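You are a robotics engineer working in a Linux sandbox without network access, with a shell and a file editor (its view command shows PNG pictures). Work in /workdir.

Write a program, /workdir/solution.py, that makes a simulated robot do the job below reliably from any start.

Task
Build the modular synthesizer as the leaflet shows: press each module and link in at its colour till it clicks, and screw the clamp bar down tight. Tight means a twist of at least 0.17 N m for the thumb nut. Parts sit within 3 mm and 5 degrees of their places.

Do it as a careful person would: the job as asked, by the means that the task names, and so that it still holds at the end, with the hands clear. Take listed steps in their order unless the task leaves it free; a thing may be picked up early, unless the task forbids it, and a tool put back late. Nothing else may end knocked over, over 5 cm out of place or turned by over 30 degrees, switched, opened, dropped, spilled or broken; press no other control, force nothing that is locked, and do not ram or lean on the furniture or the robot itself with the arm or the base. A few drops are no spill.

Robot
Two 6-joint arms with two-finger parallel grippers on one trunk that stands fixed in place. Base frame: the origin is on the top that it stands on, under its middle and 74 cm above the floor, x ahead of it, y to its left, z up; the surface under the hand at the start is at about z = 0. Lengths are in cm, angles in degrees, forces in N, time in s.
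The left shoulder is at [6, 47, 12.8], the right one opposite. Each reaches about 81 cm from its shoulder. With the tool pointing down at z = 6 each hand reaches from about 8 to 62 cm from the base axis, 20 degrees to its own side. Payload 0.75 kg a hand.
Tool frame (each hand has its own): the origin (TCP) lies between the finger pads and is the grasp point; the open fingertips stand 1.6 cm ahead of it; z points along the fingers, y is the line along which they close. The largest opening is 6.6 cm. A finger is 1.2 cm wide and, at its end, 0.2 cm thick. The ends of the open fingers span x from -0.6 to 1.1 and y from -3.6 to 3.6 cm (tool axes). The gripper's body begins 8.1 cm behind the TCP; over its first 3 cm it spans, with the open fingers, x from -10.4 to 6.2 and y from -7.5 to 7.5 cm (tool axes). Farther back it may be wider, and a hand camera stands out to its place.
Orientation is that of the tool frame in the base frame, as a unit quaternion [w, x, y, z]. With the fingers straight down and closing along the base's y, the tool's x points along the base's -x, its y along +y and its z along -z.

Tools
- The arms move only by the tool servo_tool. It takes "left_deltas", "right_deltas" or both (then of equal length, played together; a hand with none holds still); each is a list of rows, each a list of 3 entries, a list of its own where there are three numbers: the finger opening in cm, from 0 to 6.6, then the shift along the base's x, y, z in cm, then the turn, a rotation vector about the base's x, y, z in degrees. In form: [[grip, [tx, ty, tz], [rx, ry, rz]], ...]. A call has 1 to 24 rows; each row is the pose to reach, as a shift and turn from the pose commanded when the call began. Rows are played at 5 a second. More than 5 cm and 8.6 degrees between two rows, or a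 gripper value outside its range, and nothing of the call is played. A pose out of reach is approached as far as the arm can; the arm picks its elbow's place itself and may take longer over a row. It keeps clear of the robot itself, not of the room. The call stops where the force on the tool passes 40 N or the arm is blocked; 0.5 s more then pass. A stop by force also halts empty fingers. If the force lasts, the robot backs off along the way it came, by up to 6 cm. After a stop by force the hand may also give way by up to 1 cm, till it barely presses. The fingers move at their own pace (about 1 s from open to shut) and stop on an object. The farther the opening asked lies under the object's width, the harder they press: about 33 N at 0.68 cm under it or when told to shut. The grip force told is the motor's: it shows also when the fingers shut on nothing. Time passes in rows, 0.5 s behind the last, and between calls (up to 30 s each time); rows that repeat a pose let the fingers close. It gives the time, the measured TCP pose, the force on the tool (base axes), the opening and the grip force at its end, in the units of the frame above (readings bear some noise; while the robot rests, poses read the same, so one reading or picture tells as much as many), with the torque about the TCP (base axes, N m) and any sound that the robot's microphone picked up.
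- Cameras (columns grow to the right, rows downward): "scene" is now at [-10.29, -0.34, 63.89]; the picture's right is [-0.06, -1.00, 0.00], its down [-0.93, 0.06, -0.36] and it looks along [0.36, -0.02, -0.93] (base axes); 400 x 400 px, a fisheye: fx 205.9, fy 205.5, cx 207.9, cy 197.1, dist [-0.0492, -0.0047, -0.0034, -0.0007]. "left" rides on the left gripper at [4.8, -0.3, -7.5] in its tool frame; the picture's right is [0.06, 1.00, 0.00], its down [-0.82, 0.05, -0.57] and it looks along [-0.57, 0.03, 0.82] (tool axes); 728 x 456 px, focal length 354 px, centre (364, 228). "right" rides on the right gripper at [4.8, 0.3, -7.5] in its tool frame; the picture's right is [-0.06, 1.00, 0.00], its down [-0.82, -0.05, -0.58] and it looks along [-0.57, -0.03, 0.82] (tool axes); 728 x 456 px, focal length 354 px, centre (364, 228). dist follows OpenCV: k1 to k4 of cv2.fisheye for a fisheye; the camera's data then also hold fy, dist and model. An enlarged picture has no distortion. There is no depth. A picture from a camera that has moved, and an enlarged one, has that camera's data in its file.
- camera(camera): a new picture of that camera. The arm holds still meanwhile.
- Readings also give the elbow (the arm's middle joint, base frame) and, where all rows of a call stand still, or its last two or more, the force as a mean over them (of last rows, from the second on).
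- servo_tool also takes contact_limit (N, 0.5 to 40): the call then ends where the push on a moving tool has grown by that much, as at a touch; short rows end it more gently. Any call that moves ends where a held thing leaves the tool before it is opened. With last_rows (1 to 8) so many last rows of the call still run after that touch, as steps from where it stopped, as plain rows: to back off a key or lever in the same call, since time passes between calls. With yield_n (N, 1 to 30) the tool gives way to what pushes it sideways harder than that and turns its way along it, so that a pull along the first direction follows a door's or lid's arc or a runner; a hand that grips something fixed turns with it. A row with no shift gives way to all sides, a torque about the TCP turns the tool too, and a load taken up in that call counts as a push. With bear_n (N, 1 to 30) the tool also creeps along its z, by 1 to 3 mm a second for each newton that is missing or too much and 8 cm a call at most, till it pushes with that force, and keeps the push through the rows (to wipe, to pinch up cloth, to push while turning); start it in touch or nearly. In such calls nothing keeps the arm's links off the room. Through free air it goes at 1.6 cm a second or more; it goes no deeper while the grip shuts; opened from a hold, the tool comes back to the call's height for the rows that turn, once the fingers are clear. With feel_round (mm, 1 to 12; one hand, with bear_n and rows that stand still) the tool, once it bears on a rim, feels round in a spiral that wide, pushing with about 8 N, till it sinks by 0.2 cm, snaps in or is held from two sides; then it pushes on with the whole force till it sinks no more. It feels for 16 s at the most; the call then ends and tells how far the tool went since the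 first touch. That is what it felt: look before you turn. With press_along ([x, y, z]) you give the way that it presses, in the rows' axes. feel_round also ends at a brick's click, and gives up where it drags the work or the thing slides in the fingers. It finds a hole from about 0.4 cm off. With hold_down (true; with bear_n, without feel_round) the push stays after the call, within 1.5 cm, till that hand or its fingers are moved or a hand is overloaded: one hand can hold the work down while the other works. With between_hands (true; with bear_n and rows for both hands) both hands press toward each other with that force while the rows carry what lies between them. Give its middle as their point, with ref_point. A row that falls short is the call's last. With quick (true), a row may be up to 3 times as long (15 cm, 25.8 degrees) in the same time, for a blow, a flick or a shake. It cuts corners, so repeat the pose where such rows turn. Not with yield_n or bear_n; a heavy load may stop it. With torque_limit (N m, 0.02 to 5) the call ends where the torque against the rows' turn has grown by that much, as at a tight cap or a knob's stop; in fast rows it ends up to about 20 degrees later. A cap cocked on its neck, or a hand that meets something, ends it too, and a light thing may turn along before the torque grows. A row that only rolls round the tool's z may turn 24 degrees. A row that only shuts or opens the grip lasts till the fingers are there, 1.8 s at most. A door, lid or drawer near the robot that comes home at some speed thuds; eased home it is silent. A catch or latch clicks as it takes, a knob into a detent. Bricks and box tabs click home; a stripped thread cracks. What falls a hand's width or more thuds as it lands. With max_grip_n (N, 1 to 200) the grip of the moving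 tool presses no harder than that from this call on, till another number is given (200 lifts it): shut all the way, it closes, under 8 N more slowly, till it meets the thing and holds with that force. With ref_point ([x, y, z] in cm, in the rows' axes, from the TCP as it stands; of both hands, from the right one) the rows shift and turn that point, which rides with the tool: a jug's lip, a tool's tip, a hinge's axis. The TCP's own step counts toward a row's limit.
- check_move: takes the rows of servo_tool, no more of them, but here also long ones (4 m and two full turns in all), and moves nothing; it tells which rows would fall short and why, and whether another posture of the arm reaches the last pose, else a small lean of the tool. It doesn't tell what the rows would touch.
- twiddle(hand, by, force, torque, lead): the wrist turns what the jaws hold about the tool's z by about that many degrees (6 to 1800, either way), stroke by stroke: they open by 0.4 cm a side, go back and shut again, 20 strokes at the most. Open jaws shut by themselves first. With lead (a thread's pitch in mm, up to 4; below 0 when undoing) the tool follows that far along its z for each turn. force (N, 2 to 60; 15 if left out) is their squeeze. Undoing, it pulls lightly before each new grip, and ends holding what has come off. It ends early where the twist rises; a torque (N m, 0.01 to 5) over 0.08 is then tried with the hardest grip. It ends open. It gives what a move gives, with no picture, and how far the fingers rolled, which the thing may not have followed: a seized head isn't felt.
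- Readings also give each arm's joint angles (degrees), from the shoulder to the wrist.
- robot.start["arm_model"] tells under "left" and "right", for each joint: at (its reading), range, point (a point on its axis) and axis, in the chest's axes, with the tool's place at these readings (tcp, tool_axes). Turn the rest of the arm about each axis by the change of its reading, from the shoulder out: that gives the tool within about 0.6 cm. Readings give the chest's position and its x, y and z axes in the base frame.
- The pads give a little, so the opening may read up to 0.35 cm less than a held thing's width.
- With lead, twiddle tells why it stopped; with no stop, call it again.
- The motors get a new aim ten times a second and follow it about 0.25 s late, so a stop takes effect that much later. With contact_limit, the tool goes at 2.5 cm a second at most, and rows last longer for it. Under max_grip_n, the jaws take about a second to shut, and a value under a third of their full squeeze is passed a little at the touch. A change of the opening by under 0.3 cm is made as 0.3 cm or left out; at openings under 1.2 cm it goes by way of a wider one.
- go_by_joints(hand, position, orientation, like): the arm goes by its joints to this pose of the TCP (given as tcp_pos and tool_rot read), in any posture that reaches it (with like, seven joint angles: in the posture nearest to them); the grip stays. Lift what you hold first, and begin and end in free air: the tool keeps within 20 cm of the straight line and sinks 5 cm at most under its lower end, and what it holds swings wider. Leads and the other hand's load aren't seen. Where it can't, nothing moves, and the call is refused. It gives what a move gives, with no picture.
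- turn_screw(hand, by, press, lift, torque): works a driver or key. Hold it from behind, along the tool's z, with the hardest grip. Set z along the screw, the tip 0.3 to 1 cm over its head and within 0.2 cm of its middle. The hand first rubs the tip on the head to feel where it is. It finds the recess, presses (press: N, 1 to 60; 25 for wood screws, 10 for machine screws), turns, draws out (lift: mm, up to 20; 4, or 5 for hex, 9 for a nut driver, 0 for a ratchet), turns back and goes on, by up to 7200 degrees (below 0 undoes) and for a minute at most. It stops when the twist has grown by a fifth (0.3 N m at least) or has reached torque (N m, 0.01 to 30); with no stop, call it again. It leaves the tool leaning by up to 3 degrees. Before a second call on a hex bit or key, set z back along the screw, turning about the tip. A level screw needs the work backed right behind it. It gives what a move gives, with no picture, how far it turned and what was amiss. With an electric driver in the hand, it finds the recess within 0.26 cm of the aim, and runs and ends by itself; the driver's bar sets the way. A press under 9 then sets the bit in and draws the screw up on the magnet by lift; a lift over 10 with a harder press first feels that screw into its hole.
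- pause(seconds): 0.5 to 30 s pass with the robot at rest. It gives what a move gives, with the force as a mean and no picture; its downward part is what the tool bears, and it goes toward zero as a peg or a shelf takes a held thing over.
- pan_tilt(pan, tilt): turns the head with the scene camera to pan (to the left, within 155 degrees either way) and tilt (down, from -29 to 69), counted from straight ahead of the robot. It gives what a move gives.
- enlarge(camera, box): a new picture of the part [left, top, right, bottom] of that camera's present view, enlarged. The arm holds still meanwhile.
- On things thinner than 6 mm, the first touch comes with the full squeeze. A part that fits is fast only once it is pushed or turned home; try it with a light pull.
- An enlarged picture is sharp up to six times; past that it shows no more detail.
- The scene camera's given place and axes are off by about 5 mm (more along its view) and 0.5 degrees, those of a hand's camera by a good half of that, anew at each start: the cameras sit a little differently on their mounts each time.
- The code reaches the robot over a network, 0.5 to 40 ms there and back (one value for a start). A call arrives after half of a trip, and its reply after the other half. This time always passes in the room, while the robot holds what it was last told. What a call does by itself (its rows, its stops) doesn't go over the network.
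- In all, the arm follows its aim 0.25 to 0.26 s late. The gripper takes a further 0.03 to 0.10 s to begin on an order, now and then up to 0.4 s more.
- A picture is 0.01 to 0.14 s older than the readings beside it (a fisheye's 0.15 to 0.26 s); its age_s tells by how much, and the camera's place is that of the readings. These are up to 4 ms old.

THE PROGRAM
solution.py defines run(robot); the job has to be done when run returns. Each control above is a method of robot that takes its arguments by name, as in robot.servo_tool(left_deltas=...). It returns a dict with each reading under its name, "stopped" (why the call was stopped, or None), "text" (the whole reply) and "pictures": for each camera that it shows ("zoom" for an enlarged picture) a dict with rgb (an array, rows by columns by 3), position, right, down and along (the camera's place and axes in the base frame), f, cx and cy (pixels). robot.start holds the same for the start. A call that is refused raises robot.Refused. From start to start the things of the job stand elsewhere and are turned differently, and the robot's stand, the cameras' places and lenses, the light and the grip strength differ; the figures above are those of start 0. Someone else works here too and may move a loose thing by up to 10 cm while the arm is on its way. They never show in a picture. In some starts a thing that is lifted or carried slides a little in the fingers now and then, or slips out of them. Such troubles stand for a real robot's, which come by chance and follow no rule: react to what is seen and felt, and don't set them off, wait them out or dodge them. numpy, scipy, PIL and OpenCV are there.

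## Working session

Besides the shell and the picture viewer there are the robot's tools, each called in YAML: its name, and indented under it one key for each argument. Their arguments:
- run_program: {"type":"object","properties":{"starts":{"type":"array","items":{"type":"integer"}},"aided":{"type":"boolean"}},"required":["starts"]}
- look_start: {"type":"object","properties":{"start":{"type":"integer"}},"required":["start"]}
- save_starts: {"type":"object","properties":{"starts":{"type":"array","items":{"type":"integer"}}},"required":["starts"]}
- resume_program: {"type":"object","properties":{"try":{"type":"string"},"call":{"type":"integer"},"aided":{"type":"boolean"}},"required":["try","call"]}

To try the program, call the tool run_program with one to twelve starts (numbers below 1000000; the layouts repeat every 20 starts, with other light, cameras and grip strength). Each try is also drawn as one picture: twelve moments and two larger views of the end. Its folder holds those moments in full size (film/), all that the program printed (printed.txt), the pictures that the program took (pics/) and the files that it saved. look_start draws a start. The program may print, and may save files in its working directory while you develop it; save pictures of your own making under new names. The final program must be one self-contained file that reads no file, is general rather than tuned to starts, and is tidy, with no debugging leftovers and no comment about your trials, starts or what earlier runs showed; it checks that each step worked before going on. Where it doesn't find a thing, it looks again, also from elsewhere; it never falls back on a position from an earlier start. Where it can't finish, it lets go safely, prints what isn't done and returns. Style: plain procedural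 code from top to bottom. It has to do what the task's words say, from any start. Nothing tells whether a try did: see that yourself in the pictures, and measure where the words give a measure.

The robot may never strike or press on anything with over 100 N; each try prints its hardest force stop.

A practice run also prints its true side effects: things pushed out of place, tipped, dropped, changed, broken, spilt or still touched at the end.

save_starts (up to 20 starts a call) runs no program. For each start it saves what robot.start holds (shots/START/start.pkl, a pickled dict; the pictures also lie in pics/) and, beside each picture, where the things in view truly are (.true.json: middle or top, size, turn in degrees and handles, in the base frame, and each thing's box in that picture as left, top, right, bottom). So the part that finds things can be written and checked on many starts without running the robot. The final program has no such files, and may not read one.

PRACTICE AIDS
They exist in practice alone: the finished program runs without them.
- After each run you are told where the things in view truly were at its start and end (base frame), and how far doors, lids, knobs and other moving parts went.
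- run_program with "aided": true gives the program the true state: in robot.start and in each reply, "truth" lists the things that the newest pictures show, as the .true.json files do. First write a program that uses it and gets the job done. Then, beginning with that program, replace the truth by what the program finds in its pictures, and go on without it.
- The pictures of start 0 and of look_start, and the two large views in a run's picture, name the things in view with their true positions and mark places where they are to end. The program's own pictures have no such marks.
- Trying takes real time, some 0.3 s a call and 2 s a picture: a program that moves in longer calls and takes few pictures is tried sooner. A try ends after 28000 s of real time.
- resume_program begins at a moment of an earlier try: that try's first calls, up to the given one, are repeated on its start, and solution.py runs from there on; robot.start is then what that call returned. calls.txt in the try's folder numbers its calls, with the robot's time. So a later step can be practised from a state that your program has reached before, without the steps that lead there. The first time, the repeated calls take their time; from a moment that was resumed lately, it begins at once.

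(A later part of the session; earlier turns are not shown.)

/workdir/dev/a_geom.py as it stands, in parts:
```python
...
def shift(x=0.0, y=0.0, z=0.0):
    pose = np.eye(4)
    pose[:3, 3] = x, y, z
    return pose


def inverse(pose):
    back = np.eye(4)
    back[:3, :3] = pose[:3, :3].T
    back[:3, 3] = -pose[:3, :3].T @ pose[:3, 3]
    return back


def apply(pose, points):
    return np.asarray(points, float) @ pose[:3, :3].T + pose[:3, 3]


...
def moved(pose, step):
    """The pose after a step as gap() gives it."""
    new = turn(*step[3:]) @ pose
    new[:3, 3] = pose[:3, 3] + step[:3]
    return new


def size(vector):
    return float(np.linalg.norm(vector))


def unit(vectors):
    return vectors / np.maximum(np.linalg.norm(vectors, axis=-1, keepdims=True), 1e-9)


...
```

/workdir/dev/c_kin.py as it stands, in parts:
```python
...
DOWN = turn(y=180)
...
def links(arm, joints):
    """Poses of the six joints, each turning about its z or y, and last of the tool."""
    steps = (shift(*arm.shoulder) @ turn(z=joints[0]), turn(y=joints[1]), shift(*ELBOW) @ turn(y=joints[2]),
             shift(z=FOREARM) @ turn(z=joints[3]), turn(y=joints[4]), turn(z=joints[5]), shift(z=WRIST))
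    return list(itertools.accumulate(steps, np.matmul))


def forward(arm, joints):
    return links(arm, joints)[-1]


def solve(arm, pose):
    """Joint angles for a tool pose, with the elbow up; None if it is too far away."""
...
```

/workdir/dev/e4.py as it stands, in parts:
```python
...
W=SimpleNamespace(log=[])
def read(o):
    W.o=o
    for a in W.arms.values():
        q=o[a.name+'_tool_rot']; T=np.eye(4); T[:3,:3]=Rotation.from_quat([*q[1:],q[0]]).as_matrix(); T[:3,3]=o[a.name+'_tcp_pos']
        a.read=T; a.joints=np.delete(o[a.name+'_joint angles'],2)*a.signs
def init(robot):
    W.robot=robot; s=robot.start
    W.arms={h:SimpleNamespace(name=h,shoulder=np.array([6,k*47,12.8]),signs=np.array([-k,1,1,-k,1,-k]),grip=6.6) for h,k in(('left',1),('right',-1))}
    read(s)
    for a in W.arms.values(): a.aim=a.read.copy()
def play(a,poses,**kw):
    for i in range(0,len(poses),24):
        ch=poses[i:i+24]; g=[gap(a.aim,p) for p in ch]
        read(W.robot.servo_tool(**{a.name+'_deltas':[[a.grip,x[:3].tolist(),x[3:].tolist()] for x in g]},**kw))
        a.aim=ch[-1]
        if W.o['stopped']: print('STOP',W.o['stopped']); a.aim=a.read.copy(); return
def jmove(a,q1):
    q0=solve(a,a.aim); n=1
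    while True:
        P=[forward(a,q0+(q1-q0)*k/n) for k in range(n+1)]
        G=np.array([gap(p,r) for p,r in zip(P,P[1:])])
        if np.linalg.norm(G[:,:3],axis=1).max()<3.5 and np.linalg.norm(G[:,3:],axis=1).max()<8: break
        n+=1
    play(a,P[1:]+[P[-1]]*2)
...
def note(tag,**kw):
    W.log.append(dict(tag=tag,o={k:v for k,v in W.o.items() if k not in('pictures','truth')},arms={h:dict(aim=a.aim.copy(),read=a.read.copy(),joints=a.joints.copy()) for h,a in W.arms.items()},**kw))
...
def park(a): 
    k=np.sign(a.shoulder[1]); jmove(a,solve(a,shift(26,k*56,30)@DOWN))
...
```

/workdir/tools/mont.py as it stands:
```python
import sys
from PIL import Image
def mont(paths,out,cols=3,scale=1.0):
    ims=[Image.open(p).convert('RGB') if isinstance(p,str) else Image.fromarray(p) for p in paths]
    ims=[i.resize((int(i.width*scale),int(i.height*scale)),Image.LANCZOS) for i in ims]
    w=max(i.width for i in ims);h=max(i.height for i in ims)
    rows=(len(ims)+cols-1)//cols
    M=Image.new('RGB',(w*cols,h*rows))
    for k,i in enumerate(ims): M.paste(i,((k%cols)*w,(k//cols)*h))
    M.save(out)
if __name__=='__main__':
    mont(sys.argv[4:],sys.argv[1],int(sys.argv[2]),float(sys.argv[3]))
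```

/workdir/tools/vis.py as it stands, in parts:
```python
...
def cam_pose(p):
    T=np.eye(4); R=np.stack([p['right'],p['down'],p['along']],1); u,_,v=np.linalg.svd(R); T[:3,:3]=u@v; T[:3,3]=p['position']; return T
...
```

```bash
cd /workdir; ls runs/004_start1/pics runs/005_start1/pics runs/006_start1/pics | tr '\n' ' '; cat dev/e2.py dev/e3.py; cat > /tmp/m.py <<'E'
exec(open('tools/vis.py').read())
L=pickle.load(open('runs/007_start12/log.pkl','rb'))
ls=[l['pic']['rgb'] for l in L if l['tag']=='cal']
mont([ls[0],ls[4],ls[10],ls[14]],'view/a.png',2,1)
E
python3 /tmp/m.py
```

```text
runs/004_start1/pics: 000_left.json 000_left.png 000_right.json 000_right.png 000_scene.json 000_scene.png 005_scene.json 005_scene.png 006_zoom.json 006_zoom.png 007_zoom.json 007_zoom.png 008_zoom.json 008_zoom.png 009_zoom.json 009_zoom.png 010_zoom.json 010_zoom.png 011_zoom.json 011_zoom.png 012_zoom.json 012_zoom.png 013_zoom.json 013_zoom.png 014_zoom.json 014_zoom.png 015_zoom.json 015_zoom.png 017_right.json 017_right.png 020_right.json 020_right.png 022_right.json 022_right.png 025_right.json 025_right.png 029_right.json 029_right.png 031_right.json 031_right.png 034_right.json 034_right.png 036_right.json 036_right.png 040_left.json 040_left.png 043_left.json 043_left.png 045_left.json 045_left.png 048_left.json 048_left.png  runs/005_start1/pics: 000_left.json 000_left.png 000_right.json 000_right.png 000_scene.json 000_scene.png 005_scene.json 005_scene.png 011_zoom.json 011_zoom.png 012_left.json 012_left.png 013_zoom.json 013_zoom.png 014_left.json 014_left.png 015_zoom.json 015_zoom.png 017_zoom.json 017_zoom.png 018_left.json 018_left.png 019_zoom.json 019_zoom.png 020_left.json 020_left.png 021_zoom.json 021_zoom.png 024_left.json 024_left.png 025_zoom.json 025_zoom.png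 026_right.json 026_right.png 028_left.json 028_left.png 029_zoom.json 029_zoom.png 030_right.json 030_right.png 033_left.json 033_left.png 034_zoom.json 034_zoom.png 035_right.json 035_right.png  runs/006_start1/pics: 000_left.json 000_left.png 000_right.json 000_right.png 000_scene.json 000_scene.png 006_right.json 006_right.png 007_zoom.json 007_zoom.png 010_right.json 010_right.png 011_zoom.json 011_zoom.png 013_right.json 013_right.png 014_zoom.json 014_zoom.png 017_right.json 017_right.png 018_zoom.json 018_zoom.png 020_right.json 020_right.png 021_zoom.json 021_zoom.png 023_right.json 023_right.png 024_zoom.json 024_zoom.png 027_right.json 027_right.png 028_zoom.json 028_zoom.png 030_right.json 030_right.png 031_zoom.json 031_zoom.png 034_right.json 034_right.png 035_zoom.json 035_zoom.png 037_right.json 037_right.png 038_zoom.json 038_zoom.png 041_right.json 041_right.png 042_zoom.json 042_zoom.png 048_left.json 048_left.png 049_zoom.json 049_zoom.png 052_left.json 052_left.png 053_zoom.json 053_zoom.png 055_left.json 055_left.png 056_zoom.json 056_zoom.png 059_left.json 059_left.png 060_zoom.json 060_zoom.png 062_left.json 062_left.png 063_zoom.json 063_zoom.png 065_left.json 065_left.png 066_zoom.json 066_zoom.png def zoomat(cam,X,half,tag=''):
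    p=snap(cam,tag='full') if cam!='scene' else W.scene
    u=project(p,np.array(X,float))[0]
    asp=456/728 if cam!='scene' else 1
    H,Wd=p['rgb'].shape[:2]
    u[0]=np.clip(u[0],half,Wd-half); u[1]=np.clip(u[1],half*asp,H-half*asp)
    return snap(cam,[u[0]-half,u[1]-half*asp,u[0]+half,u[1]+half*asp],tag)
def run(robot):
    init(robot)
    go('left',[20,50,30],DOWN); go('right',[20,-50,30],DOWN)
    W.o=robot.pan_tilt(pan=0,tilt=60)
    W.scene=snap('scene')
    # gripper seen from the head camera and from the other hand
    go('right',[22,-14,22],DOWN)
    go('right',[18,-4,20],DOWN)
    go('left',[18,25,30],Rx(-80)@DOWN)
    for R in (DOWN,Rz(90)@DOWN):
        go('right',[18,-4,20],R)
        zoomat('scene',[18,-4,28],70,'grip')
        zoomat('left',[18,-4,27],200,'grip')
        zoomat('left',[18,-4,21],100,'grip')
    go('right',[18,-4,20],Rz(90)@DOWN,grip=0,hold=6)
    print(W.o['text'])
    zoomat('left',[18,-4,21],100,'grip')
    snap('right',tag='shut')
    for w in (1.2,3.0):
        go('right',[18,-4,20],Rz(90)@DOWN,grip=w,hold=6)
        print(W.o['right_width'])
        zoomat('left',[18,-4,21],100,'grip')
        snap('right',tag='shut')
    save()
CAMP=np.array([4.8,0,-7.5])
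def zoomat(cam,X,half,tag=''):
    p=snap(cam,tag='full')
    u=project(p,np.array(X,float))[0]
    asp=456/728
    u[0]=np.clip(u[0],half,728-half); u[1]=np.clip(u[1],half*asp,456-half*asp)
    return snap(cam,[u[0]-half,u[1]-half*asp,u[0]+half,u[1]+half*asp],tag)
def view(h,X,yaw,tilt,dist,half):
    R=Rz(yaw)@Ry(-tilt)@DOWN
    d=R@np.array([-np.sin(np.radians(20)),0,np.cos(np.radians(20))])
    p=np.array(X)-d*dist-R@CAMP
    go(h,p,R); print(p,W.o['stopped'],pose(h)[0])
    zoomat(h,X,half,'z')
def run(robot):
    init(robot)
    go('left',[20,50,30],DOWN); go('right',[20,-50,30],DOWN)
    go('right',[25,-25,22],DOWN)
    view('right',[34.3,-14.1,4.5],0,0,24,170)
    view('right',[34.3,-14.1,4.5],90,-20,22,190)
    view('right',[34.3,-14.1,4.5],90,25,22,190)
    view('right',[39.2,-27.7,3.5],0,-20,22,190)
    view('right',[39.2,-27.7,3.5],0,20,22,190)
    view('right',[20.8,-9,2.8],0,-20,18,100)
    view('right',[14.3,-6.9,1],45,40,18,60)
    view('right',[33.3,2.9,5],0,-20,32,220)
    view('right',[33.3,2.9,5],0,15,32,220)
    view('right',[33.3,2.9,5],80,0,32,220)
    view('right',[39.0,-6.1,6],80,35,22,80)
    go('right',[20,-20,30],DOWN);go('right',[20,-50,30],DOWN)
    go('left',[20,30,22],DOWN)
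    view('left',[30.7,25.5,1.7],0,-20,22,70)
    view('left',[18.5,17,1.7],0,-20,18,80)
    view('left',[18.5,17,1.7],-60,35,18,80)
    view('left',[22.3,22.9,1.7],0,15,18,80)
    view('left',[30,19.9,5],0,25,18,100)
    view('left',[35.1,32.2,3],0,-20,24,200)
    save()
```

View /workdir/view/a.png

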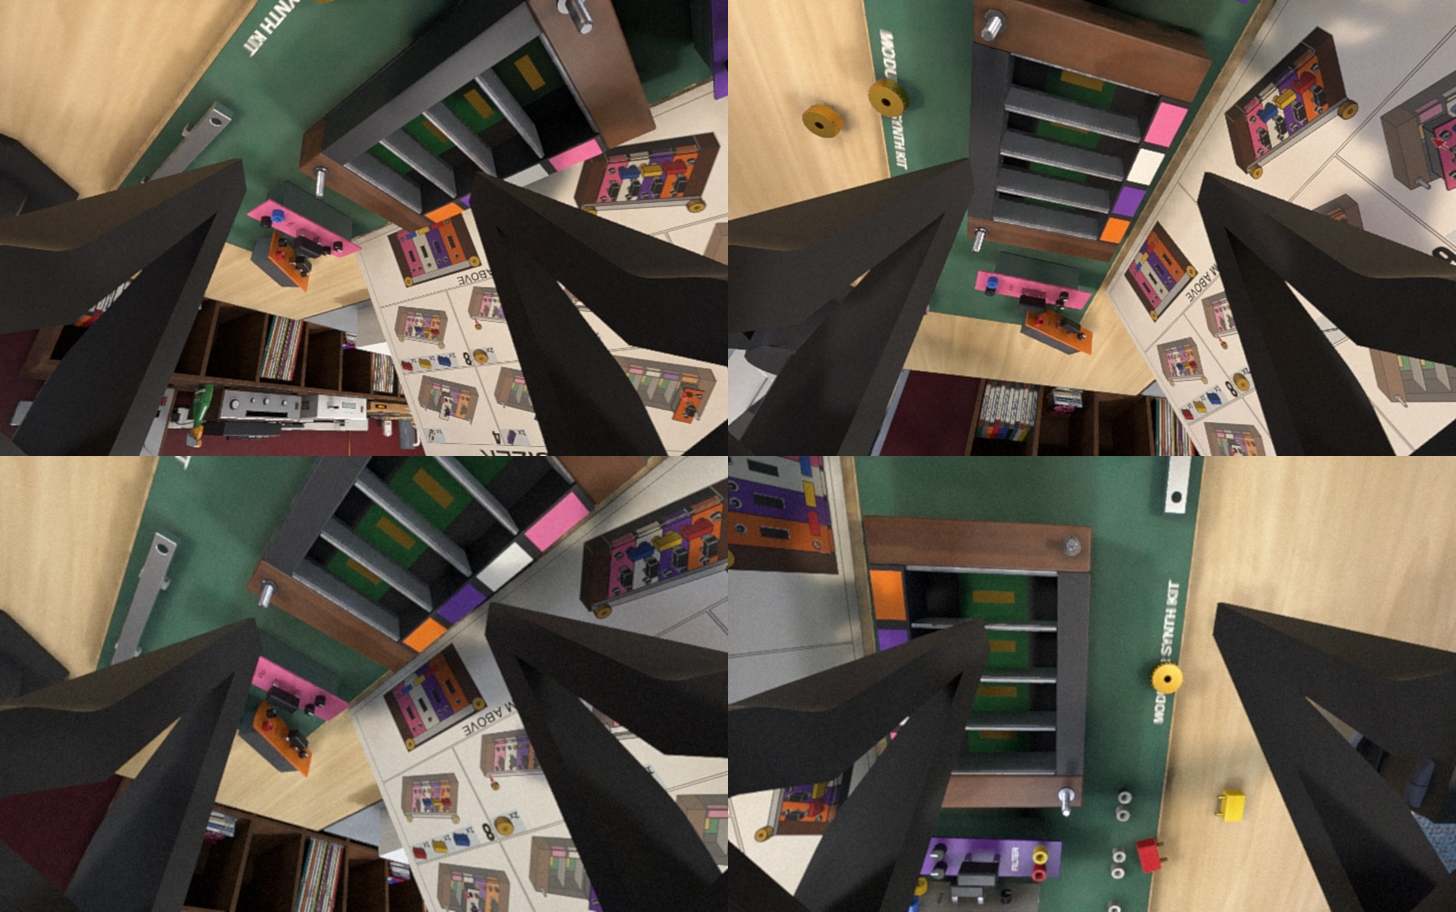

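```bash
cd /workdir; cat > /tmp/fing.py <<'E'
exec(open('tools/vis.py').read())
from scipy.optimize import least_squares
D={}; ims=[]
for f in sorted(glob.glob('runs/007_*/log.pkl')):
    L=pickle.load(open(f,'rb')); s=f[14:16].strip('/')
    for h in ('left','right'):
        ls=[l for l in L if l['tag']=='cal' and l['cam']==h]
        g=np.sort(np.array([l['pic']['rgb'].max(2) for l in ls]),0)[-3:].mean(0)
        l=ls[0]; mount=inverse(l['arms'][h]['read'])@cam_pose(l['pic'])
        D[s,h]=(g,mount,{k:l['pic'][k] for k in('f','cx','cy')},l['o'][h+'_width'])
        if len(ims)<4: ims.append(np.dstack([g[120:300,160:580]]*3).astype(np.uint8))
pickle.dump(D,open('/tmp/fing.pkl','wb'))
mont(ims,'view/a.png',2,1.7)
for k in list(D)[:4]: print(k,D[k][1][:3].ravel(),D[k][2],D[k][3])
E
python3 /tmp/fing.py
```

```text
('0', 'left') [ 0.06 -0.82 -0.57  4.72  1.    0.05  0.03 -0.33  0.   -0.57  0.82 -7.53] {'f': 353.8, 'cx': 364.0, 'cy': 228.0} 6.59
('0', 'right') [-0.06 -0.82 -0.57  4.83  1.   -0.05 -0.03  0.27 -0.   -0.58  0.82 -7.47] {'f': 353.8, 'cx': 364.0, 'cy': 228.0} 6.59
('11', 'left') [ 0.06 -0.82 -0.57  4.78  1.    0.05  0.03 -0.24  0.   -0.58  0.82 -7.54] {'f': 353.8, 'cx': 364.0, 'cy': 228.0} 6.61
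('11', 'right') [-0.06 -0.82 -0.57  4.71  1.   -0.05 -0.03  0.32 -0.   -0.58  0.82 -7.5 ] {'f': 353.8, 'cx': 364.0, 'cy': 228.0} 6.61
```

View /workdir/view/a.png

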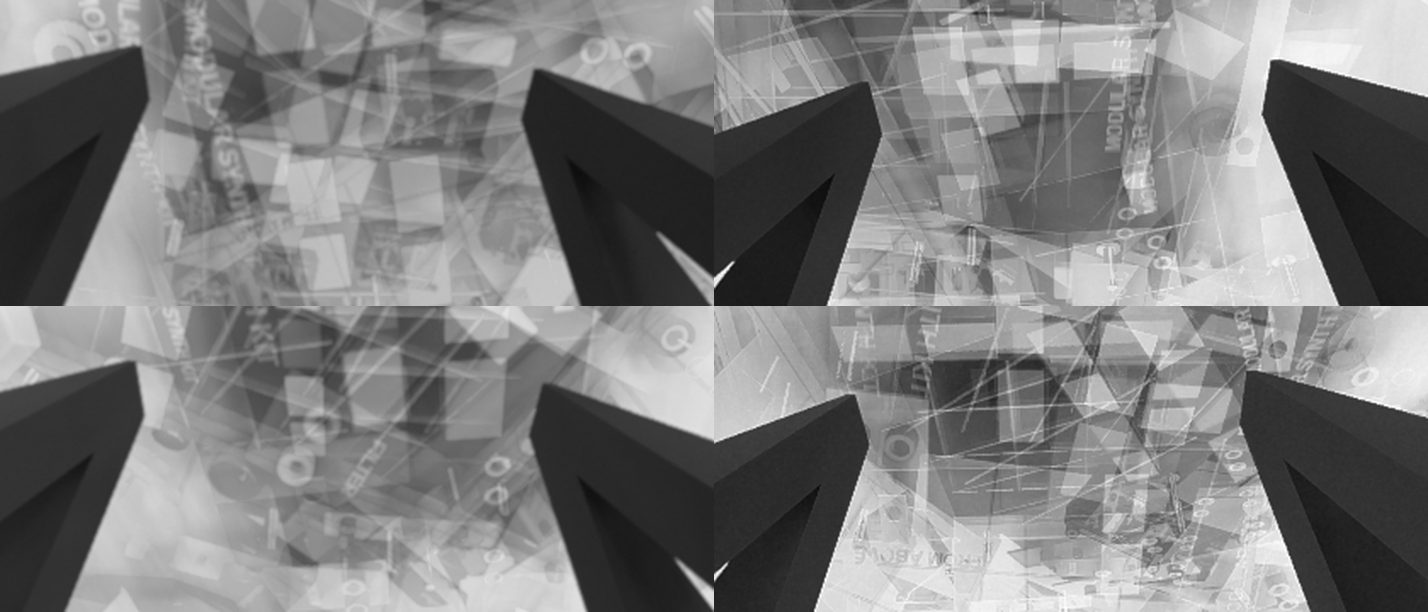

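```bash
cd /workdir; cat > /tmp/fing2.py <<'E'
exec(open('tools/vis.py').read())
from scipy.optimize import least_squares
D=pickle.load(open('/tmp/fing.pkl','rb'))
def proj(M,c,X):
    s=apply(inverse(M),X); return s[:,:2]/s[:,2:]*c['f']+[c['cx']-.5,c['cy']-.5]
def lines(p,w):
    x0,x1,yi,t,X0,X1,Y0,Y1,dx=p; out=[]
    for s in(-1,1):
        P=np.array([[X1,Y1,-1.5],[x1,t,1.6],[x1,yi,1.6],[x0,yi,1.6],[X0,Y0,-1.5]]); P[:,1]=(P[:,1]+w/2)*s; P[:,0]+=dx*s
        out+=[P[[0,1]],P[[2,3]],P[[3,4]]]
    return out
pts={}
for k,(g,M,c,w) in D.items():
    dark=np.median(g[210:230,170:190]); m=(g<dark+28).astype(np.uint8); m=cv2.morphologyEx(m,cv2.MORPH_OPEN,np.ones((3,3),np.uint8))
    n,lab=cv2.connectedComponents(m); m=np.isin(lab,[lab[260,170],lab[260,560]]).astype(np.uint8)
    C=np.concatenate([c_[:,0] for c_ in cv2.findContours(m,cv2.RETR_LIST,cv2.CHAIN_APPROX_NONE)[0]])
    C=C[(C[:,1]>120)&(C[:,1]<300)&(C[:,0]>170)&(C[:,0]<560)]
    gs=cv2.GaussianBlur(g.astype(np.float32),(0,0),.8); gx=cv2.Sobel(gs,5,1,0)/8; gy=cv2.Sobel(gs,5,0,1)/8; mag=np.hypot(gx,gy)
    N=unit(np.column_stack([gx[C[:,1],C[:,0]],gy[C[:,1],C[:,0]]])); st=np.arange(-2,3.01,.25)
    pr=cv2.remap(mag,(C+st[:,None,None]*N).astype(np.float32),None,cv2.INTER_CUBIC); pts[k]=C+st[pr.argmax(0)][:,None]*N
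def dist(k,p,x):
    g,M,c,w=D[k]; M=moved(M,x); d=[]
    for l in lines(p,w):
        a,b=proj(M,c,l); u=unit(b-a); t=np.clip((pts[k]-a)@u,0,size(b-a)); d.append(np.linalg.norm(pts[k]-a-t[:,None]*u,axis=1))
    return np.min(d,0)
p=np.array([-.35,.85,0,.25,-1.6,2.0,.17,1.4,0]); X={k:np.zeros(6) for k in D}; pr=np.array([.3]*3+[.3]*3)
for it,sc in enumerate((10,3,1,1)):
    for k in D: X[k]=least_squares(lambda x:np.r_[np.sqrt(np.log1p((dist(k,p,x)/sc)**2))*.5,x/pr],X[k]).x
    ks=list(D)
    def f(z):
        return np.concatenate([np.r_[np.sqrt(np.log1p((dist(k,z[:9],X[k]+np.r_[z[9:],0,0,0])/sc)**2))*.5,(X[k][:3]+z[9:])/.3] for k in ks]+[(z[:9]-[-.35,.85,0,.25,-1.6,2.0,.17,1.4,0])/[.3,.3,.02,.2,.5,.5,.1,.3,.2]])
    z=least_squares(f,np.r_[p,0,0,0]).x; p=z[:9]
    for k in D: X[k][:3]+=z[9:]
    print(p,z[9:])
for k in D: print(k,X[k],round(float(np.median(dist(k,p,X[k]))),2))
print(np.mean(list(X.values()),0),np.std(list(X.values()),0))
pickle.dump(X,open('/tmp/mounts.pkl','wb'))
E
python3 /tmp/fing2.py
```

```text
[-0.09  0.89 -0.01  0.11 -1.6   1.49  0.49  1.57  0.  ] [ 0.13 -0.   -0.48]
[-0.08  0.92 -0.02  0.04 -1.7   1.45  0.55  1.74  0.  ] [0.   0.   0.03]
[-0.07  0.94 -0.02  0.04 -1.68  1.44  0.54  1.85  0.  ] [ 0.01 -0.    0.02]
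[-0.07  0.94 -0.03  0.04 -1.68  1.42  0.54  1.92  0.  ] [-0.   -0.    0.01]
('0', 'left') [ 0.22  0.14 -0.25 -0.3   0.06 -0.12] 0.15
('0', 'right') [ 0.24 -0.06  0.04  0.46 -0.07 -0.1 ] 0.14
('11', 'left') [ 0.18 -0.    0.15 -0.44 -0.06 -0.12] 0.19
('11', 'right') [ 0.54  0.25 -0.15  0.38 -0.11  0.34] 0.24
('12', 'left') [ 0.46  0.1   0.09 -0.21 -0.14 -0.21] 0.14
('12', 'right') [ 0.18 -0.11 -0.1   0.05 -0.03  0.41] 0.15
('14', 'left') [-0.76 -0.24  0.6   0.01  0.43 -0.07] 0.3
('14', 'right') [ 0.01  0.06  0.15 -0.01 -0.1   0.13] 0.11
('16', 'left') [-0.36  0.11  0.52  0.09  0.34 -0.21] 0.29
('16', 'right') [-0.47 -0.1   0.15  0.13  0.22  0.2 ] 0.11
('19', 'left') [-0.01 -0.32  0.3  -0.34  0.13 -0.26] 0.26
('19', 'right') [-0.44 -0.25  0.36  0.16  0.21  0.11] 0.12
('2', 'left') [ 0.13  0.04  0.52 -0.26 -0.15 -0.25] 0.17
('2', 'right') [-0.2   0.19  0.08  0.31  0.08 -0.03] 0.11
('6', 'left') [ 0.23 -0.2   0.18 -0.22  0.07 -0.28] 0.16
('6', 'right') [-0.08  0.15  0.17  0.35 -0.05  0.28] 0.16
[-0.01 -0.02  0.18  0.01  0.05 -0.01] [0.35 0.17 0.23 0.27 0.17 0.22]
```

```bash
cd /workdir
cat > dev/e5.py <<'E'
def run(robot):
    init(robot); a=W.arms['right']; park(W.arms['left'])
    q=solve(a,shift(28,-8,20)@DOWN); jmove(a,q); note('settle')
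    for i in range(5): read(robot.pause(seconds=.5)); note('settle')
    print(W.o['text'])
    for j in range(6):
        for d in [.4]*6+[-.4]*12+[.4]*6:
            q=q+d*np.eye(6)[j]; play(a,[forward(a,q)]*2); note(f'j{j}')
    for amp in (3,-3):
        for j in range(6):
            q=q+amp*np.eye(6)[j]; play(a,[forward(a,q)]); note(f'big{j}')
            for i in range(3): read(robot.pause(seconds=.5)); note(f'big{j}')
    a.grip=0
    jmove(a,solve(a,shift(24,-45,14)@DOWN)); jmove(a,solve(a,shift(42,-50,14)@DOWN)); jmove(a,solve(a,shift(42,-50,4)@DOWN))
    for z in (3,2,1.5,1,.5,0,-.5,-1,-1.5,-2,-1,0,1,2,4):
        play(a,[shift(42,-50,z)@DOWN]*3); note('press')
    print(W.o['text'])
    jmove(a,solve(a,shift(42,-50,14)@DOWN))
    pickle.dump(W.log,open('log.pkl','wb'))
E
cat dev/a_geom.py dev/c_kin.py dev/e4.py dev/e5.py > solution.py
```

```text
(no output)
```

run_program:
  starts: [2,9]

```text
start 2: the program ran to its end; ended at 216 s after 218 calls; force stops 5, the hardest at 51 N; side effects: none; picture: runs/008_start2/film.png
truly, at the start (base frame, cm): synthesizer case middle [33.3, 2.9, 4.5], turned -90.0 degrees; clamp bar middle [20.8, -17.6, 2.4], turned -90.0 degrees; orange oscillator module middle [32.8, -30.5, 2.8], turned -64.0 degrees; purple filter module middle [34.3, 19.9, 4.1], turned -92.0 degrees; white amplifier module middle [34.3, 28.4, 4.1], turned -88.0 degrees; pink output module middle [34.3, -14.1, 4.1], turned -93.0 degrees; thumb nut middle [13.4, 9.1, 0.8], turned -69.0 degrees; thumb nut middle [15.1, 2.1, 0.8], turned -45.0 degrees; red shorting link middle [7.6, 21.3, 0.6], turned -63.0 degrees; yellow shorting link middle [12.9, 15.5, 0.6], turned -111.0 degrees; blue shorting link middle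 [19.1, 26.8, 1.7], turned -161.0 degrees; yellow kids t-shirt middle [31.2, 47.7, 2.7], its own corners (two of the hem, then the upper outer ends) [[24.3, 49.2, 0.1], [37.8, 58.7, 0.7], [38.8, 45.0, 0.2], [31.0, 46.4, 0.1]], the middle of its top edge [37.4, 44.9, 0.6], 20% lying open; synthesizer kit board middle [30.8, 2.9, 1.0], turned -90.0 degrees; stickers stock case middle [73.5, -25.0, 4.0], turned 0.0 degrees; synthesizer leaflet middle [53.9, 2.9, 13.3], turned -90.0 degrees
truly, at the end (base frame, cm): synthesizer case middle [33.3, 2.9, 4.5], turned -90.0 degrees; clamp bar middle [20.8, -17.6, 2.4], turned -90.0 degrees; orange oscillator module middle [32.8, -30.5, 2.8], turned -64.0 degrees; purple filter module middle [34.3, 19.9, 4.1], turned -92.0 degrees; white amplifier module middle [34.3, 28.4, 4.1], turned -88.0 degrees; pink output module middle [34.3, -14.1, 4.1], turned -93.0 degrees; thumb nut middle [13.4, 9.1, 0.8], turned -69.0 degrees; thumb nut middle [15.1, 2.1, 0.8], turned -45.0 degrees; red shorting link middle [7.6, 21.3, 0.6], turned -63.0 degrees; yellow shorting link middle [12.9, 15.5, 0.6], turned -111.0 degrees; blue shorting link middle [19.1, 26.8, 1.7], turned -161.0 degrees; yellow kids t-shirt middle [31.2, 47.7, 2.7], its own corners (two of the hem, then the upper outer ends) [[24.3, 49.2, 0.1], [37.8, 58.7, 0.7], [38.8, 45.0, 0.2], [31.0, 46.4, 0.1]], the middle of its top edge [37.4, 44.9, 0.6], 20% lying open; stickers stock case middle [73.5, -25.0, 4.0], turned 0.0 degrees
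_pos: [26.1, 56.03, 30.21]
left_tool_rot: [0.001, 0.001, 1.0, -0.004]
left_contact_force: [3.5, 0.6, 3.6]
left_mean force: [3.66, 0.53, 2.54]
left_ft_torque: [0.02, 0.03, 0.05]
left_width: 6.61
left_grip_force: 0.0
left_joint angles: [-24.6, -24.3, 0.0, 99.6, 0.5, 104.9, -24.6]
left_elbow: [-0.31, 44.11, 42.59]
right_tcp_pos: [27.95, -8.26, 19.93]
right_tool_rot: [0.004, 0.0, 1.0, -0.009]
right_contact_force: [-1.9, -5.6, -1.9]
right_mean force: [-2.76, -5.8, -1.56]
right_ft_torque: [-0.02, 0.05, 0.06]
right_width: 6.61
right_grip_force: 0.1
right_joint angles: [60.9, 17.7, 0.0, 71.7, -0.9, 91.4, 60.8]
right_elbow: [13.19, -34.12, 39.6]
chest position: [0.02, 0.01, 12.8]
chest axes: [[1.0, 0.0, 0.0], [0.0, 1.0, 0.0], [0.0, 0.0, 1.0]]
head pan, tilt: [3.3, 49.0]
STOP stopped in row 3 (right hand): the force on the tool passed its limit at 46 N (the readings are from after the stop); the commanded pose is now the measured one
STOP stopped in row 3 (right hand): the force on the tool passed its limit at 49 N (the readings are from after the stop); the commanded pose is now the measured one
STOP stopped in row 3 (right hand): the force on the tool passed its limit at 51 N (the readings are from after the stop); the commanded pose is now the measured one
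STOP stopped in row 3 (right hand): the force on the tool passed its limit at 50 N (the readings are from after the stop); the commanded pose is now the measured one
STOP stopped in row 3 (right hand): the force on the tool passed its limit at 51 N (the readings are from after the stop); the commanded pose is now the measured one
time_s: 214.8
left_tcp_pos: [25.98, 56.04, 30.25]
left_tool_rot: [0.002, 0.0, 1.0, -0.004]
left_contact_force: [0.3, 0.2, -0.2]
left_mean force: [-0.16, -0.33, 0.21]
left_ft_torque: [-0.01, 0.02, 0.02]
left_width: 6.61
left_grip_force: 0.0
left_joint angles: [-24.9, -24.6, 0.0, 99.8, 0.6, 104.9, -24.8]
left_elbow: [-0.4, 44.02, 42.6]
right_tcp_pos: [41.76, -49.89, 3.39]
right_tool_rot: [-0.009, 0.0, 1.0, 0.003]
right_contact_force: [-0.5, -0.5, -5.8]
right_mean force: [-1.12, 0.01, -5.28]
right_ft_torque: [-0.02, -0.08, -0.05]
right_width: 0.0
right_grip_force: 0.1
right_joint angles: [-4.7, 11.8, 0.0, 114.2, 0.2, 55.2, -4.8]
right_elbow: [17.89, -48.01, 41.0]
right joints allow a turn about the tool's z of: [180.0, -170.0]
chest position: [0.02, 0.01, 12.8]
chest axes: [[1.0, 0.0, 0.0], [0.0, 1.0, 0.0], [0.0, 0.0, 1.0]]
head pan, tilt: [3.3, 49.0]
stops so far: 5, the hardest at 51 N

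start 9: the program ran to its end; ended at 213 s after 218 calls; force stops 4, the hardest at 54 N; side effects: none; picture: runs/008_start9/film.png
truly, at the start (base frame, cm): synthesizer case middle [33.3, -7.1, 4.5], turned -90.0 degrees; clamp bar middle [20.8, -27.6, 2.4], turned -90.0 degrees; orange oscillator module middle [34.3, -35.3, 2.9], turned -136.0 degrees; purple filter module middle [34.3, 9.9, 4.1], turned -92.0 degrees; white amplifier module middle [34.3, 18.4, 4.1], turned -88.0 degrees; pink output module middle [29.8, -24.4, 2.9], turned 73.0 degrees; red shorting link middle [22.1, 10.1, 1.7], turned -81.0 degrees; yellow shorting link middle [6.3, 5.8, 0.6], turned -164.0 degrees; blue shorting link middle [18.8, 23.1, 1.7], turned 145.0 degrees; synthesizer kit board middle [30.8, -7.1, 1.0], turned -90.0 degrees; synthesizer leaflet middle [54.7, 2.9, 13.3], turned -91.0 degrees; yellow kids t-shirt middle [31.2, 37.7, 2.7], its own corners (two of the hem, then the upper outer ends) [[24.3, 39.2, 0.1], [37.8, 48.7, 0.7], [38.8, 35.0, 0.2], [31.0, 36.4, 0.1]], the middle of its top edge [37.4, 34.9, 0.6], 20% lying open
truly, at the end (base frame, cm): synthesizer case middle [33.3, -7.1, 4.5], turned -90.0 degrees; clamp bar middle [20.8, -27.6, 2.4], turned -90.0 degrees; orange oscillator module middle [34.3, -35.3, 2.9], turned -136.0 degrees; purple filter module middle [34.3, 9.9, 4.1], turned -92.0 degrees; white amplifier module middle [34.3, 18.4, 4.1], turned -88.0 degrees; pink output module middle [29.8, -24.4, 2.9], turned 73.0 degrees; red shorting link middle [22.1, 10.1, 1.7], turned -81.0 degrees; yellow shorting link middle [6.3, 5.8, 0.6], turned -164.0 degrees; blue shorting link middle [18.8, 23.1, 1.7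], turned 145.0 degrees; yellow kids t-shirt middle [31.2, 37.7, 2.7], its own corners (two of the hem, then the upper outer ends) [[24.3, 39.2, 0.1], [37.8, 48.7, 0.7], [38.8, 35.0, 0.2], [31.0, 36.4, 0.1]], the middle of its top edge [37.4, 34.9, 0.6], 20% lying open; stickers stock case middle [73.5, -35.0, 4.0], turned 0.0 degrees
time_s: 11.3
left_tcp_pos: [26.08, 55.98, 30.47]
left_tool_rot: [0.0, -0.001, 1.0, -0.011]
left_contact_force: [3.5, 0.0, 2.9]
left_mean force: [4.1, 0.71, 2.58]
left_ft_torque: [0.1, -0.05, 0.09]
left_width: 6.6
left_grip_force: 0.0
left_joint angles: [-25.1, -24.0, 0.0, 99.0, 1.2, 105.6, -24.8]
left_elbow: [-0.08, 44.1, 42.62]
right_tcp_pos: [27.89, -8.09, 20.23]
right_tool_rot: [0.003, -0.001, 1.0, 0.003]
right_contact_force: [0.4, -0.2, 2.7]
right_mean force: [0.54, -0.15, 2.91]
right_ft_torque: [-0.06, 0.05, 0.1]
right_width: 6.6
right_grip_force: 0.1
right_joint angles: [60.7, 17.0, 0.0, 72.2, 0.0, 90.4, 60.6]
right_elbow: [13.09, -34.4, 39.8]
chest position: [0.0, 0.01, 12.8]
chest axes: [[1.0, 0.0, 0.0], [0.0, 1.0, 0.0], [0.0, 0.0, 1.0]]
head pan, tilt: [-8.3, 68.8]
STOP stopped in row 2 (right hand): the force on the tool passed its limit at 52 N (the readings are from after the stop); the commanded pose is now the measured one
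STOP stopped in row 3 (right hand): the force on the tool passed its limit at 50 N (the readings are from after the stop); the commanded pose is now the measured one
STOP stopped in row 3 (right hand): the force on the tool passed its limit at 49 N (the readings are from after the stop); the commanded pose is now the measured one
STOP stopped in row 3 (right hand): the force on the tool passed its limit at 54 N (the readings are from after the stop); the commanded pose is now the measured one
time_s: 211.1
left_tcp_pos: [25.93, 55.93, 30.47]
left_tool_rot: [0.001, 0.0, 1.0, -0.011]
left_contact_force: [0.5, -0.3, -0.4]
left_mean force: [0.01, -0.04, 0.03]
left_ft_torque: [0.03, -0.02, -0.02]
left_width: 6.6
left_grip_force: 0.1
left_joint angles: [-25.3, -24.3, 0.0, 99.2, 1.3, 105.7, -25.0]
left_elbow: [-0.3, 43.98, 42.58]
right_tcp_pos: [41.49, -49.9, 3.3]
right_tool_rot: [-0.009, 0.001, 1.0, 0.003]
right_contact_force: [-0.9, 0.5, -5.9]
right_mean force: [-0.59, 0.56, -5.37]
right_ft_torque: [0.05, -0.09, -0.11]
right_width: 0.0
right_grip_force: 0.1
right_joint angles: [-4.8, 11.5, 0.0, 114.7, 0.3, 55.0, -4.9]
right_elbow: [17.8, -47.99, 40.99]
right joints allow a turn about the tool's z of: [180.0, -170.0]
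chest position: [0.0, 0.01, 12.8]
chest axes: [[1.0, 0.0, 0.0], [0.0, 1.0, 0.0], [0.0, 0.0, 1.0]]
head pan, tilt: [-8.3, 68.8]
stops so far: 4, the hardest at 54 N
```

```bash
cd /workdir; cat > /tmp/st.py <<'E'
exec(open('tools/vis.py').read())
a=SimpleNamespace(shoulder=np.array([6,-47,12.8]))
for s in (2,9):
    L=pickle.load(open(f'runs/008_start{s}/log.pkl','rb'))
    print('start',s)
    for l in L:
        if l['tag']=='settle': print(l['o']['time_s'],l['arms']['right']['joints']-solve(a,l['arms']['right']['aim']))
    for j in range(6):
        print(j,' '.join(f"{(l['arms']['right']['joints']-solve(a,l['arms']['right']['aim']))[j]:.1f}" for l in L if l['tag']==f'j{j}'),'|',' '.join(f"{(l['arms']['right']['joints']-solve(a,l['arms']['right']['aim']))[j]:.1f}" for l in L if l['tag']==f'big{j}'))
    for l in L:
        if l['tag']=='press': r=l['arms']['right']; print(l['o']['time_s'],r['aim'][2,3].round(2),r['read'][:3,3],l['o'].get('right_mean force'),r['joints']-solve(a,r['aim']))
    print([round(b['o']['time_s']-a_['o']['time_s'],1) for a_,b in zip(L[6:16],L[7:17])])
E
python3 /tmp/st.py
```

```text
start 2
6.3 [ 0.23 -0.07  0.34 -0.8   0.53  0.23]
7.3 [ 0.33 -0.07  0.24 -0.9   0.63  0.23]
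8.3 [ 0.33 -0.07  0.24 -0.9   0.63  0.23]
9.4 [ 0.33  0.03  0.24 -0.9   0.63  0.23]
10.4 [ 0.33  0.03  0.14 -0.9   0.63  0.23]
11.4 [ 0.33  0.03  0.14 -0.9   0.63  0.23]
0 0.0 -0.1 0.1 0.0 -0.1 -0.2 0.2 0.6 0.6 0.5 0.7 0.5 0.4 0.6 0.5 0.4 0.6 0.5 0.1 -0.1 -0.1 0.0 -0.1 -0.2 | 0.1 0.1 0.1 0.1 0.4 0.4 0.4 0.4
1 0.2 -0.2 0.1 -0.3 0.0 -0.3 0.1 0.5 0.9 1.3 1.4 1.1 1.5 1.3 1.2 1.5 1.5 1.4 1.0 0.6 0.2 0.0 0.1 -0.2 | 0.0 0.1 0.1 0.1 1.8 1.5 1.5 1.5
2 -0.2 -0.6 -0.3 -0.3 -0.4 -0.5 -0.1 0.2 0.0 0.1 0.1 0.2 0.3 0.4 0.1 0.0 0.2 0.5 0.0 -0.4 -0.4 -0.6 -0.8 -0.5 | -1.0 -0.7 -0.6 -0.6 0.1 -0.1 -0.1 -0.2
3 -0.8 -1.2 -1.1 -0.8 -1.2 -1.1 -0.7 -0.6 -0.7 -0.9 -0.7 -0.8 -0.9 -0.7 -0.7 -0.8 -0.7 -0.7 -1.1 -0.7 -1.1 -0.8 -1.2 -0.9 | -1.2 -1.1 -1.1 -1.1 -0.5 -0.7 -0.7 -0.7
4 0.7 0.4 0.1 0.1 0.1 0.3 0.2 0.6 0.7 0.6 0.7 0.5 0.5 0.6 0.7 0.5 0.5 0.7 0.5 0.2 0.3 -0.1 0.3 0.2 | 0.1 0.1 0.1 0.1 0.9 0.6 0.6 0.6
5 -0.1 0.0 -0.4 0.2 -0.1 -0.1 0.3 0.5 0.7 0.3 0.4 0.6 0.6 0.2 0.6 0.7 0.3 0.7 0.3 0.1 -0.3 0.0 -0.1 -0.1 | -0.2 0.1 0.1 0.2 0.7 0.6 0.6 0.6
199.7 3.0 [ 41.95 -49.77   3.35] [1.38, 0.82, 3.37] [ 0.36 -0.71  0.32 -0.   -0.01  0.26]
200.8 2.0 [ 41.99 -49.79   2.39] [1.58, 0.8, 3.44] [ 0.36 -0.69  0.2  -0.    0.09  0.16]
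202.0 1.5 [ 42.06 -49.79   1.89] [1.62, 0.41, 3.48] [ 0.36 -0.7   0.11 -0.    0.18  0.16]
203.1 1.0 [ 42.05 -49.8    1.6 ] [0.81, 1.05, 9.25] [ 0.36 -0.91 -0.06 -0.    0.47  0.16]
204.2 0.5 [ 42.05 -49.8    1.59] [-1.7, 1.21, 19.38] [ 0.36 -1.65 -0.11 -0.    1.06  0.16]
205.3 0.0 [ 42.04 -49.8    1.58] [-7.4, 1.57, 30.14] [ 0.36 -2.29 -0.25 -0.    1.85  0.16]
206.3 1.62 [ 42.04 -49.9    1.62] [-9.95, 3.19, 38.52] [ 0.    0.07 -0.08 -0.05  0.11 -0.07]
207.4 1.61 [ 42.04 -49.9    1.61] [-14.31, 0.68, 36.41] [ 0.05  0.02 -0.09 -0.11  0.19  0.02]
208.3 1.61 [ 42.04 -49.9    1.61] [-15.39, 3.08, 39.19] [ 0.05  0.02 -0.09 -0.01  0.09  0.02]
209.3 1.62 [ 42.04 -49.9    1.62] [-17.02, 1.7, 43.48] [-0.05  0.1  -0.07 -0.02  0.12 -0.09]
210.3 1.62 [ 42.04 -49.9    1.62] [-15.0, 2.64, 38.26] [ 0.01 -0.01 -0.06 -0.07  0.01 -0.02]
211.4 0.0 [ 42.04 -49.89   1.58] [-15.31, 2.0, 30.28] [ 0.06 -2.49 -0.05  0.2   1.45 -0.04]
212.6 1.0 [ 42.05 -49.9    1.6 ] [-10.26, 1.25, 13.79] [ 0.06 -1.01  0.14  0.2   0.17 -0.04]
213.7 2.0 [ 41.86 -49.89   1.77] [-6.81, 0.87, -1.24] [ 0.06  0.21  0.2   0.2  -0.11 -0.04]
214.8 4.0 [ 41.76 -49.89   3.39] [-1.12, 0.01, -5.28] [ 0.06  0.91  0.21  0.2   0.08 -0.04]
[1.2, 0.9, 0.9, 0.9, 1.0, 0.9, 0.9, 0.9, 1.0, 0.9]
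start 9
6.3 [ 0.03 -0.77  0.44 -0.   -0.37 -0.07]
7.3 [ 0.03 -0.67  0.54 -0.   -0.37 -0.07]
8.3 [ 0.03 -0.67  0.54 -0.   -0.37 -0.07]
9.3 [ 0.03 -0.67  0.54 -0.   -0.37 -0.07]
10.3 [ 0.13 -0.67  0.54 -0.   -0.37 -0.07]
11.3 [ 0.13 -0.67  0.64 -0.   -0.37  0.03]
0 0.0 -0.1 0.0 -0.1 -0.1 -0.1 0.3 0.4 0.4 0.3 0.1 0.4 0.3 0.2 0.2 0.3 0.2 0.2 -0.2 -0.3 -0.2 -0.2 -0.2 -0.2 | 0.1 0.1 0.1 0.1 0.2 0.2 0.2 0.2
1 -0.6 -0.9 -0.6 -0.9 -0.7 -1.0 -0.6 -0.1 0.2 0.6 0.8 0.6 0.8 0.9 0.9 0.7 0.5 0.8 0.4 0.0 -0.4 -0.6 -0.9 -0.8 | -0.9 -0.8 -0.8 -0.8 0.5 0.5 0.5 0.5
2 0.4 0.3 -0.1 0.2 0.4 0.0 0.4 0.8 0.5 0.7 0.8 0.6 0.5 0.8 0.1 0.5 0.7 0.1 0.1 0.1 -0.2 0.0 -0.1 -0.2 | 0.5 0.7 0.7 0.7 1.1 1.0 1.0 1.0
3 -0.4 -0.4 -0.5 -0.5 -0.4 -0.3 0.1 0.0 -0.1 -0.1 -0.2 0.2 0.1 0.0 -0.1 0.3 0.2 0.1 -0.3 -0.2 -0.2 -0.3 -0.3 -0.3 | -0.4 -0.3 -0.3 -0.3 0.1 -0.0 -0.0 -0.0
4 -0.5 -0.5 -0.6 -0.8 -0.2 -0.2 0.3 0.0 -0.2 0.2 0.0 -0.1 0.2 0.0 0.3 -0.2 0.0 -0.3 -0.5 -0.6 -0.3 -0.2 -0.2 -0.2 | -0.5 -0.2 -0.2 -0.2 0.1 0.0 0.0 0.0
5 -0.3 -0.4 -0.2 -0.3 -0.4 -0.4 0.0 0.2 0.3 0.5 0.3 0.7 0.5 0.2 0.5 0.1 0.5 0.2 -0.2 -0.3 -0.3 -0.5 0.0 -0.4 | -0.2 -0.2 -0.2 -0.2 0.0 0.0 0.0 0.0
196.3 3.0 [ 41.77 -50.05   3.76] [1.46, -0.01, 3.38] [-0.54 -1.31  0.12  1.    0.99 -1.14]
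197.4 2.0 [ 41.67 -50.04   2.61] [1.21, -0.19, 3.55] [-0.54 -1.29  0.5   1.1   0.69 -1.14]
198.5 1.5 [ 41.67 -50.03   2.21] [1.08, -0.06, 3.53] [-0.54 -1.5   0.51  1.1   0.78 -1.14]
199.6 1.0 [ 41.68 -50.04   1.62] [0.97, -0.17, 3.37] [-0.54 -1.21  0.44  1.1   0.67 -1.14]
200.8 0.5 [ 41.68 -50.04   1.59] [-2.3, -0.08, 13.02] [-0.54 -1.85  0.29  1.1   1.56 -1.14]
201.9 0.0 [ 41.67 -50.04   1.57] [-5.35, 0.1, 25.37] [-0.54 -2.49  0.05  1.1   2.35 -1.14]
203.0 -0.5 [ 41.67 -50.03   1.55] [-9.21, 0.42, 37.35] [-0.54 -3.15 -0.08  1.2   3.03 -1.14]
203.8 1.63 [ 41.68 -49.93   1.63] None [ 0.02 -0.02  0.12 -0.03 -0.15 -0.01]
204.8 1.61 [ 41.67 -49.94   1.61] [-19.06, 1.31, 43.42] [ 0.05 -0.01  0.   -0.06 -0.01  0.03]
205.7 1.61 [ 41.67 -49.94   1.61] [-20.65, -0.45, 44.7] [ 0.02  0.05  0.01 -0.02  0.03  0.04]
206.7 1.63 [ 41.7  -49.91   1.63] [-22.85, 1.9, 36.27] [ 0.01 -0.05  0.12 -0.05 -0.13 -0.1 ]
207.8 0.0 [ 41.7  -49.94   1.59] [-20.63, 1.81, 30.23] [-0.04 -2.69  0.25  0.3   1.95 -0.14]
208.9 1.0 [ 41.71 -49.94   1.61] [-13.88, 1.53, 15.02] [-0.04 -1.21  0.34  0.3   0.77 -0.14]
210.0 2.0 [ 41.68 -49.94   1.74] [-5.5, 0.74, -1.47] [-0.04  0.11  0.5   0.3  -0.11 -0.14]
211.1 4.0 [ 41.49 -49.9    3.3 ] [-0.59, 0.56, -5.37] [-0.04  0.61  0.71  0.3  -0.12 -0.14]
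[0.9, 1.0, 0.9, 0.9, 0.9, 0.9, 0.9, 0.9, 0.9, 1.0]
```

```bash
cd /workdir; cat > /tmp/st.py <<'E'
exec(open('tools/vis.py').read())
a=SimpleNamespace(shoulder=np.array([6,-47,12.8]))
def jac(a,q):
    L=links(a,q); return np.array([np.r_[np.cross(L[j][:3,k],L[-1][:3,3]-L[j][:3,3])/100,L[j][:3,k]] for j,k in enumerate([2,1,1,2,1,2])]).T
for s in (2,9):
    L=pickle.load(open(f'runs/008_start{s}/log.pkl','rb'))
    def te(l):
        r=l['arms']['right']; o=l['o']; q=r['joints']; return jac(a,q).T@np.r_[o.get('right_mean force') or o['right_contact_force'],o['right_ft_torque']],q-solve(a,r['aim'])
    for j in range(6):
        T=np.array([te(l) for l in L if l['tag']==f'j{j}'])[:,:,j]; c=np.polyfit(T[:,1],T[:,0],1); print(j,'kp',round(c[0]*57.3,1),'bias',round(c[1],2),'res',np.std(T[:,0]-np.polyval(c,T[:,1])).round(3),'tau',T[:,0].round(2)[::2])
    T=np.array([te(l) for l in L if l['tag']=='press'][:6])
    print(T[:,:,1].T,T[:,:,2].T,T[:,:,4].T,sep='\n')
E
python3 /tmp/st.py
```

```text
0 kp 56.1 bias -0.33 res 0.169 tau [-0.07 -0.33 -0.42  0.03 -0.01  0.37  0.5  -0.09  0.5  -0.3  -0.43 -0.64]
1 kp 56.1 bias -0.5 res 0.552 tau [ 0.16  0.05 -0.34  0.32  1.23  0.39  1.54 -0.15  1.48  1.09 -0.49 -0.15]
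2 kp 283.2 bias 1.49 res 1.331 tau [-1.75 -1.83 -2.07  3.5   2.93  3.56  3.03  3.44  3.29  1.39 -0.35 -1.99]
3 kp 29.7 bias 0.44 res 0.099 tau [ 0.06 -0.1  -0.2  -0.06  0.05 -0.02  0.07  0.06  0.06  0.06 -0.09 -0.17]
4 kp 193.3 bias -1.31 res 0.311 tau [ 1.72 -0.92 -1.   -0.39  1.11  0.43  0.35  1.07  0.63  0.08 -0.   -0.03]
5 kp 10.4 bias -0.06 res 0.054 tau [ 0.   -0.11 -0.08 -0.09  0.07  0.05  0.11 -0.02  0.11  0.08 -0.07 -0.08]
[[-1.19 -1.25 -1.35 -3.13 -6.28 -9.27]
 [-0.71 -0.69 -0.7  -0.91 -1.65 -2.29]]
[[-1.17 -1.25 -1.35 -2.15 -3.32 -3.34]
 [ 0.32  0.2   0.11 -0.06 -0.11 -0.25]]
[[-0.12 -0.16 -0.24  0.14  0.84  2.2 ]
 [-0.01  0.09  0.18  0.47  1.06  1.85]]
0 kp 52.2 bias -0.06 res 0.177 tau [-0.14 -0.21 -0.33  0.2   0.3   0.41  0.29  0.29 -0.01  0.03 -0.15 -0.21]
1 kp 52.2 bias -0.15 res 0.576 tau [-1.39  0.09 -0.32 -0.05 -0.26  0.29  0.24  0.8  -0.3   0.13 -0.21 -1.46]
2 kp 200.7 bias -0.98 res 1.623 tau [-1.57 -0.01 -0.32 -1.31  3.26  1.35  3.16  2.58  1.64 -2.46  0.13 -2.3 ]
3 kp 30.5 bias 0.03 res 0.137 tau [-0.13 -0.04 -0.16  0.1   0.01  0.1  -0.11 -0.06  0.01 -0.33 -0.04 -0.26]
4 kp 171.2 bias 0.61 res 0.507 tau [-1.65 -0.73  0.7   1.82  0.58  0.23  1.09  1.39 -0.11 -1.3   0.17  0.23]
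5 kp 13.1 bias -0.01 res 0.05 tau [-0.04 -0.1  -0.09 -0.05  0.13  0.07  0.12  0.09  0.09 -0.02 -0.09 -0.14]
[[-1.21 -1.27 -1.27 -1.28 -4.03 -7.83]
 [-1.31 -1.29 -1.5  -1.21 -1.85 -2.49]]
[[-1.23 -1.19 -1.14 -1.13 -1.75 -3.14]
 [ 0.12  0.5   0.51  0.44  0.29  0.05]]
[[-0.15 -0.12 -0.11 -0.16  0.82  1.7 ]
 [ 0.99  0.69  0.78  0.67  1.56  2.35]]
```

```bash
cd /workdir
python3 tools/mont.py view/a.png 2 0.95 runs/005_start1/pics/013_zoom.png runs/005_start1/pics/019_zoom.png runs/005_start1/pics/011_zoom.png runs/005_start1/pics/017_zoom.png
```

```text
(no output)
```

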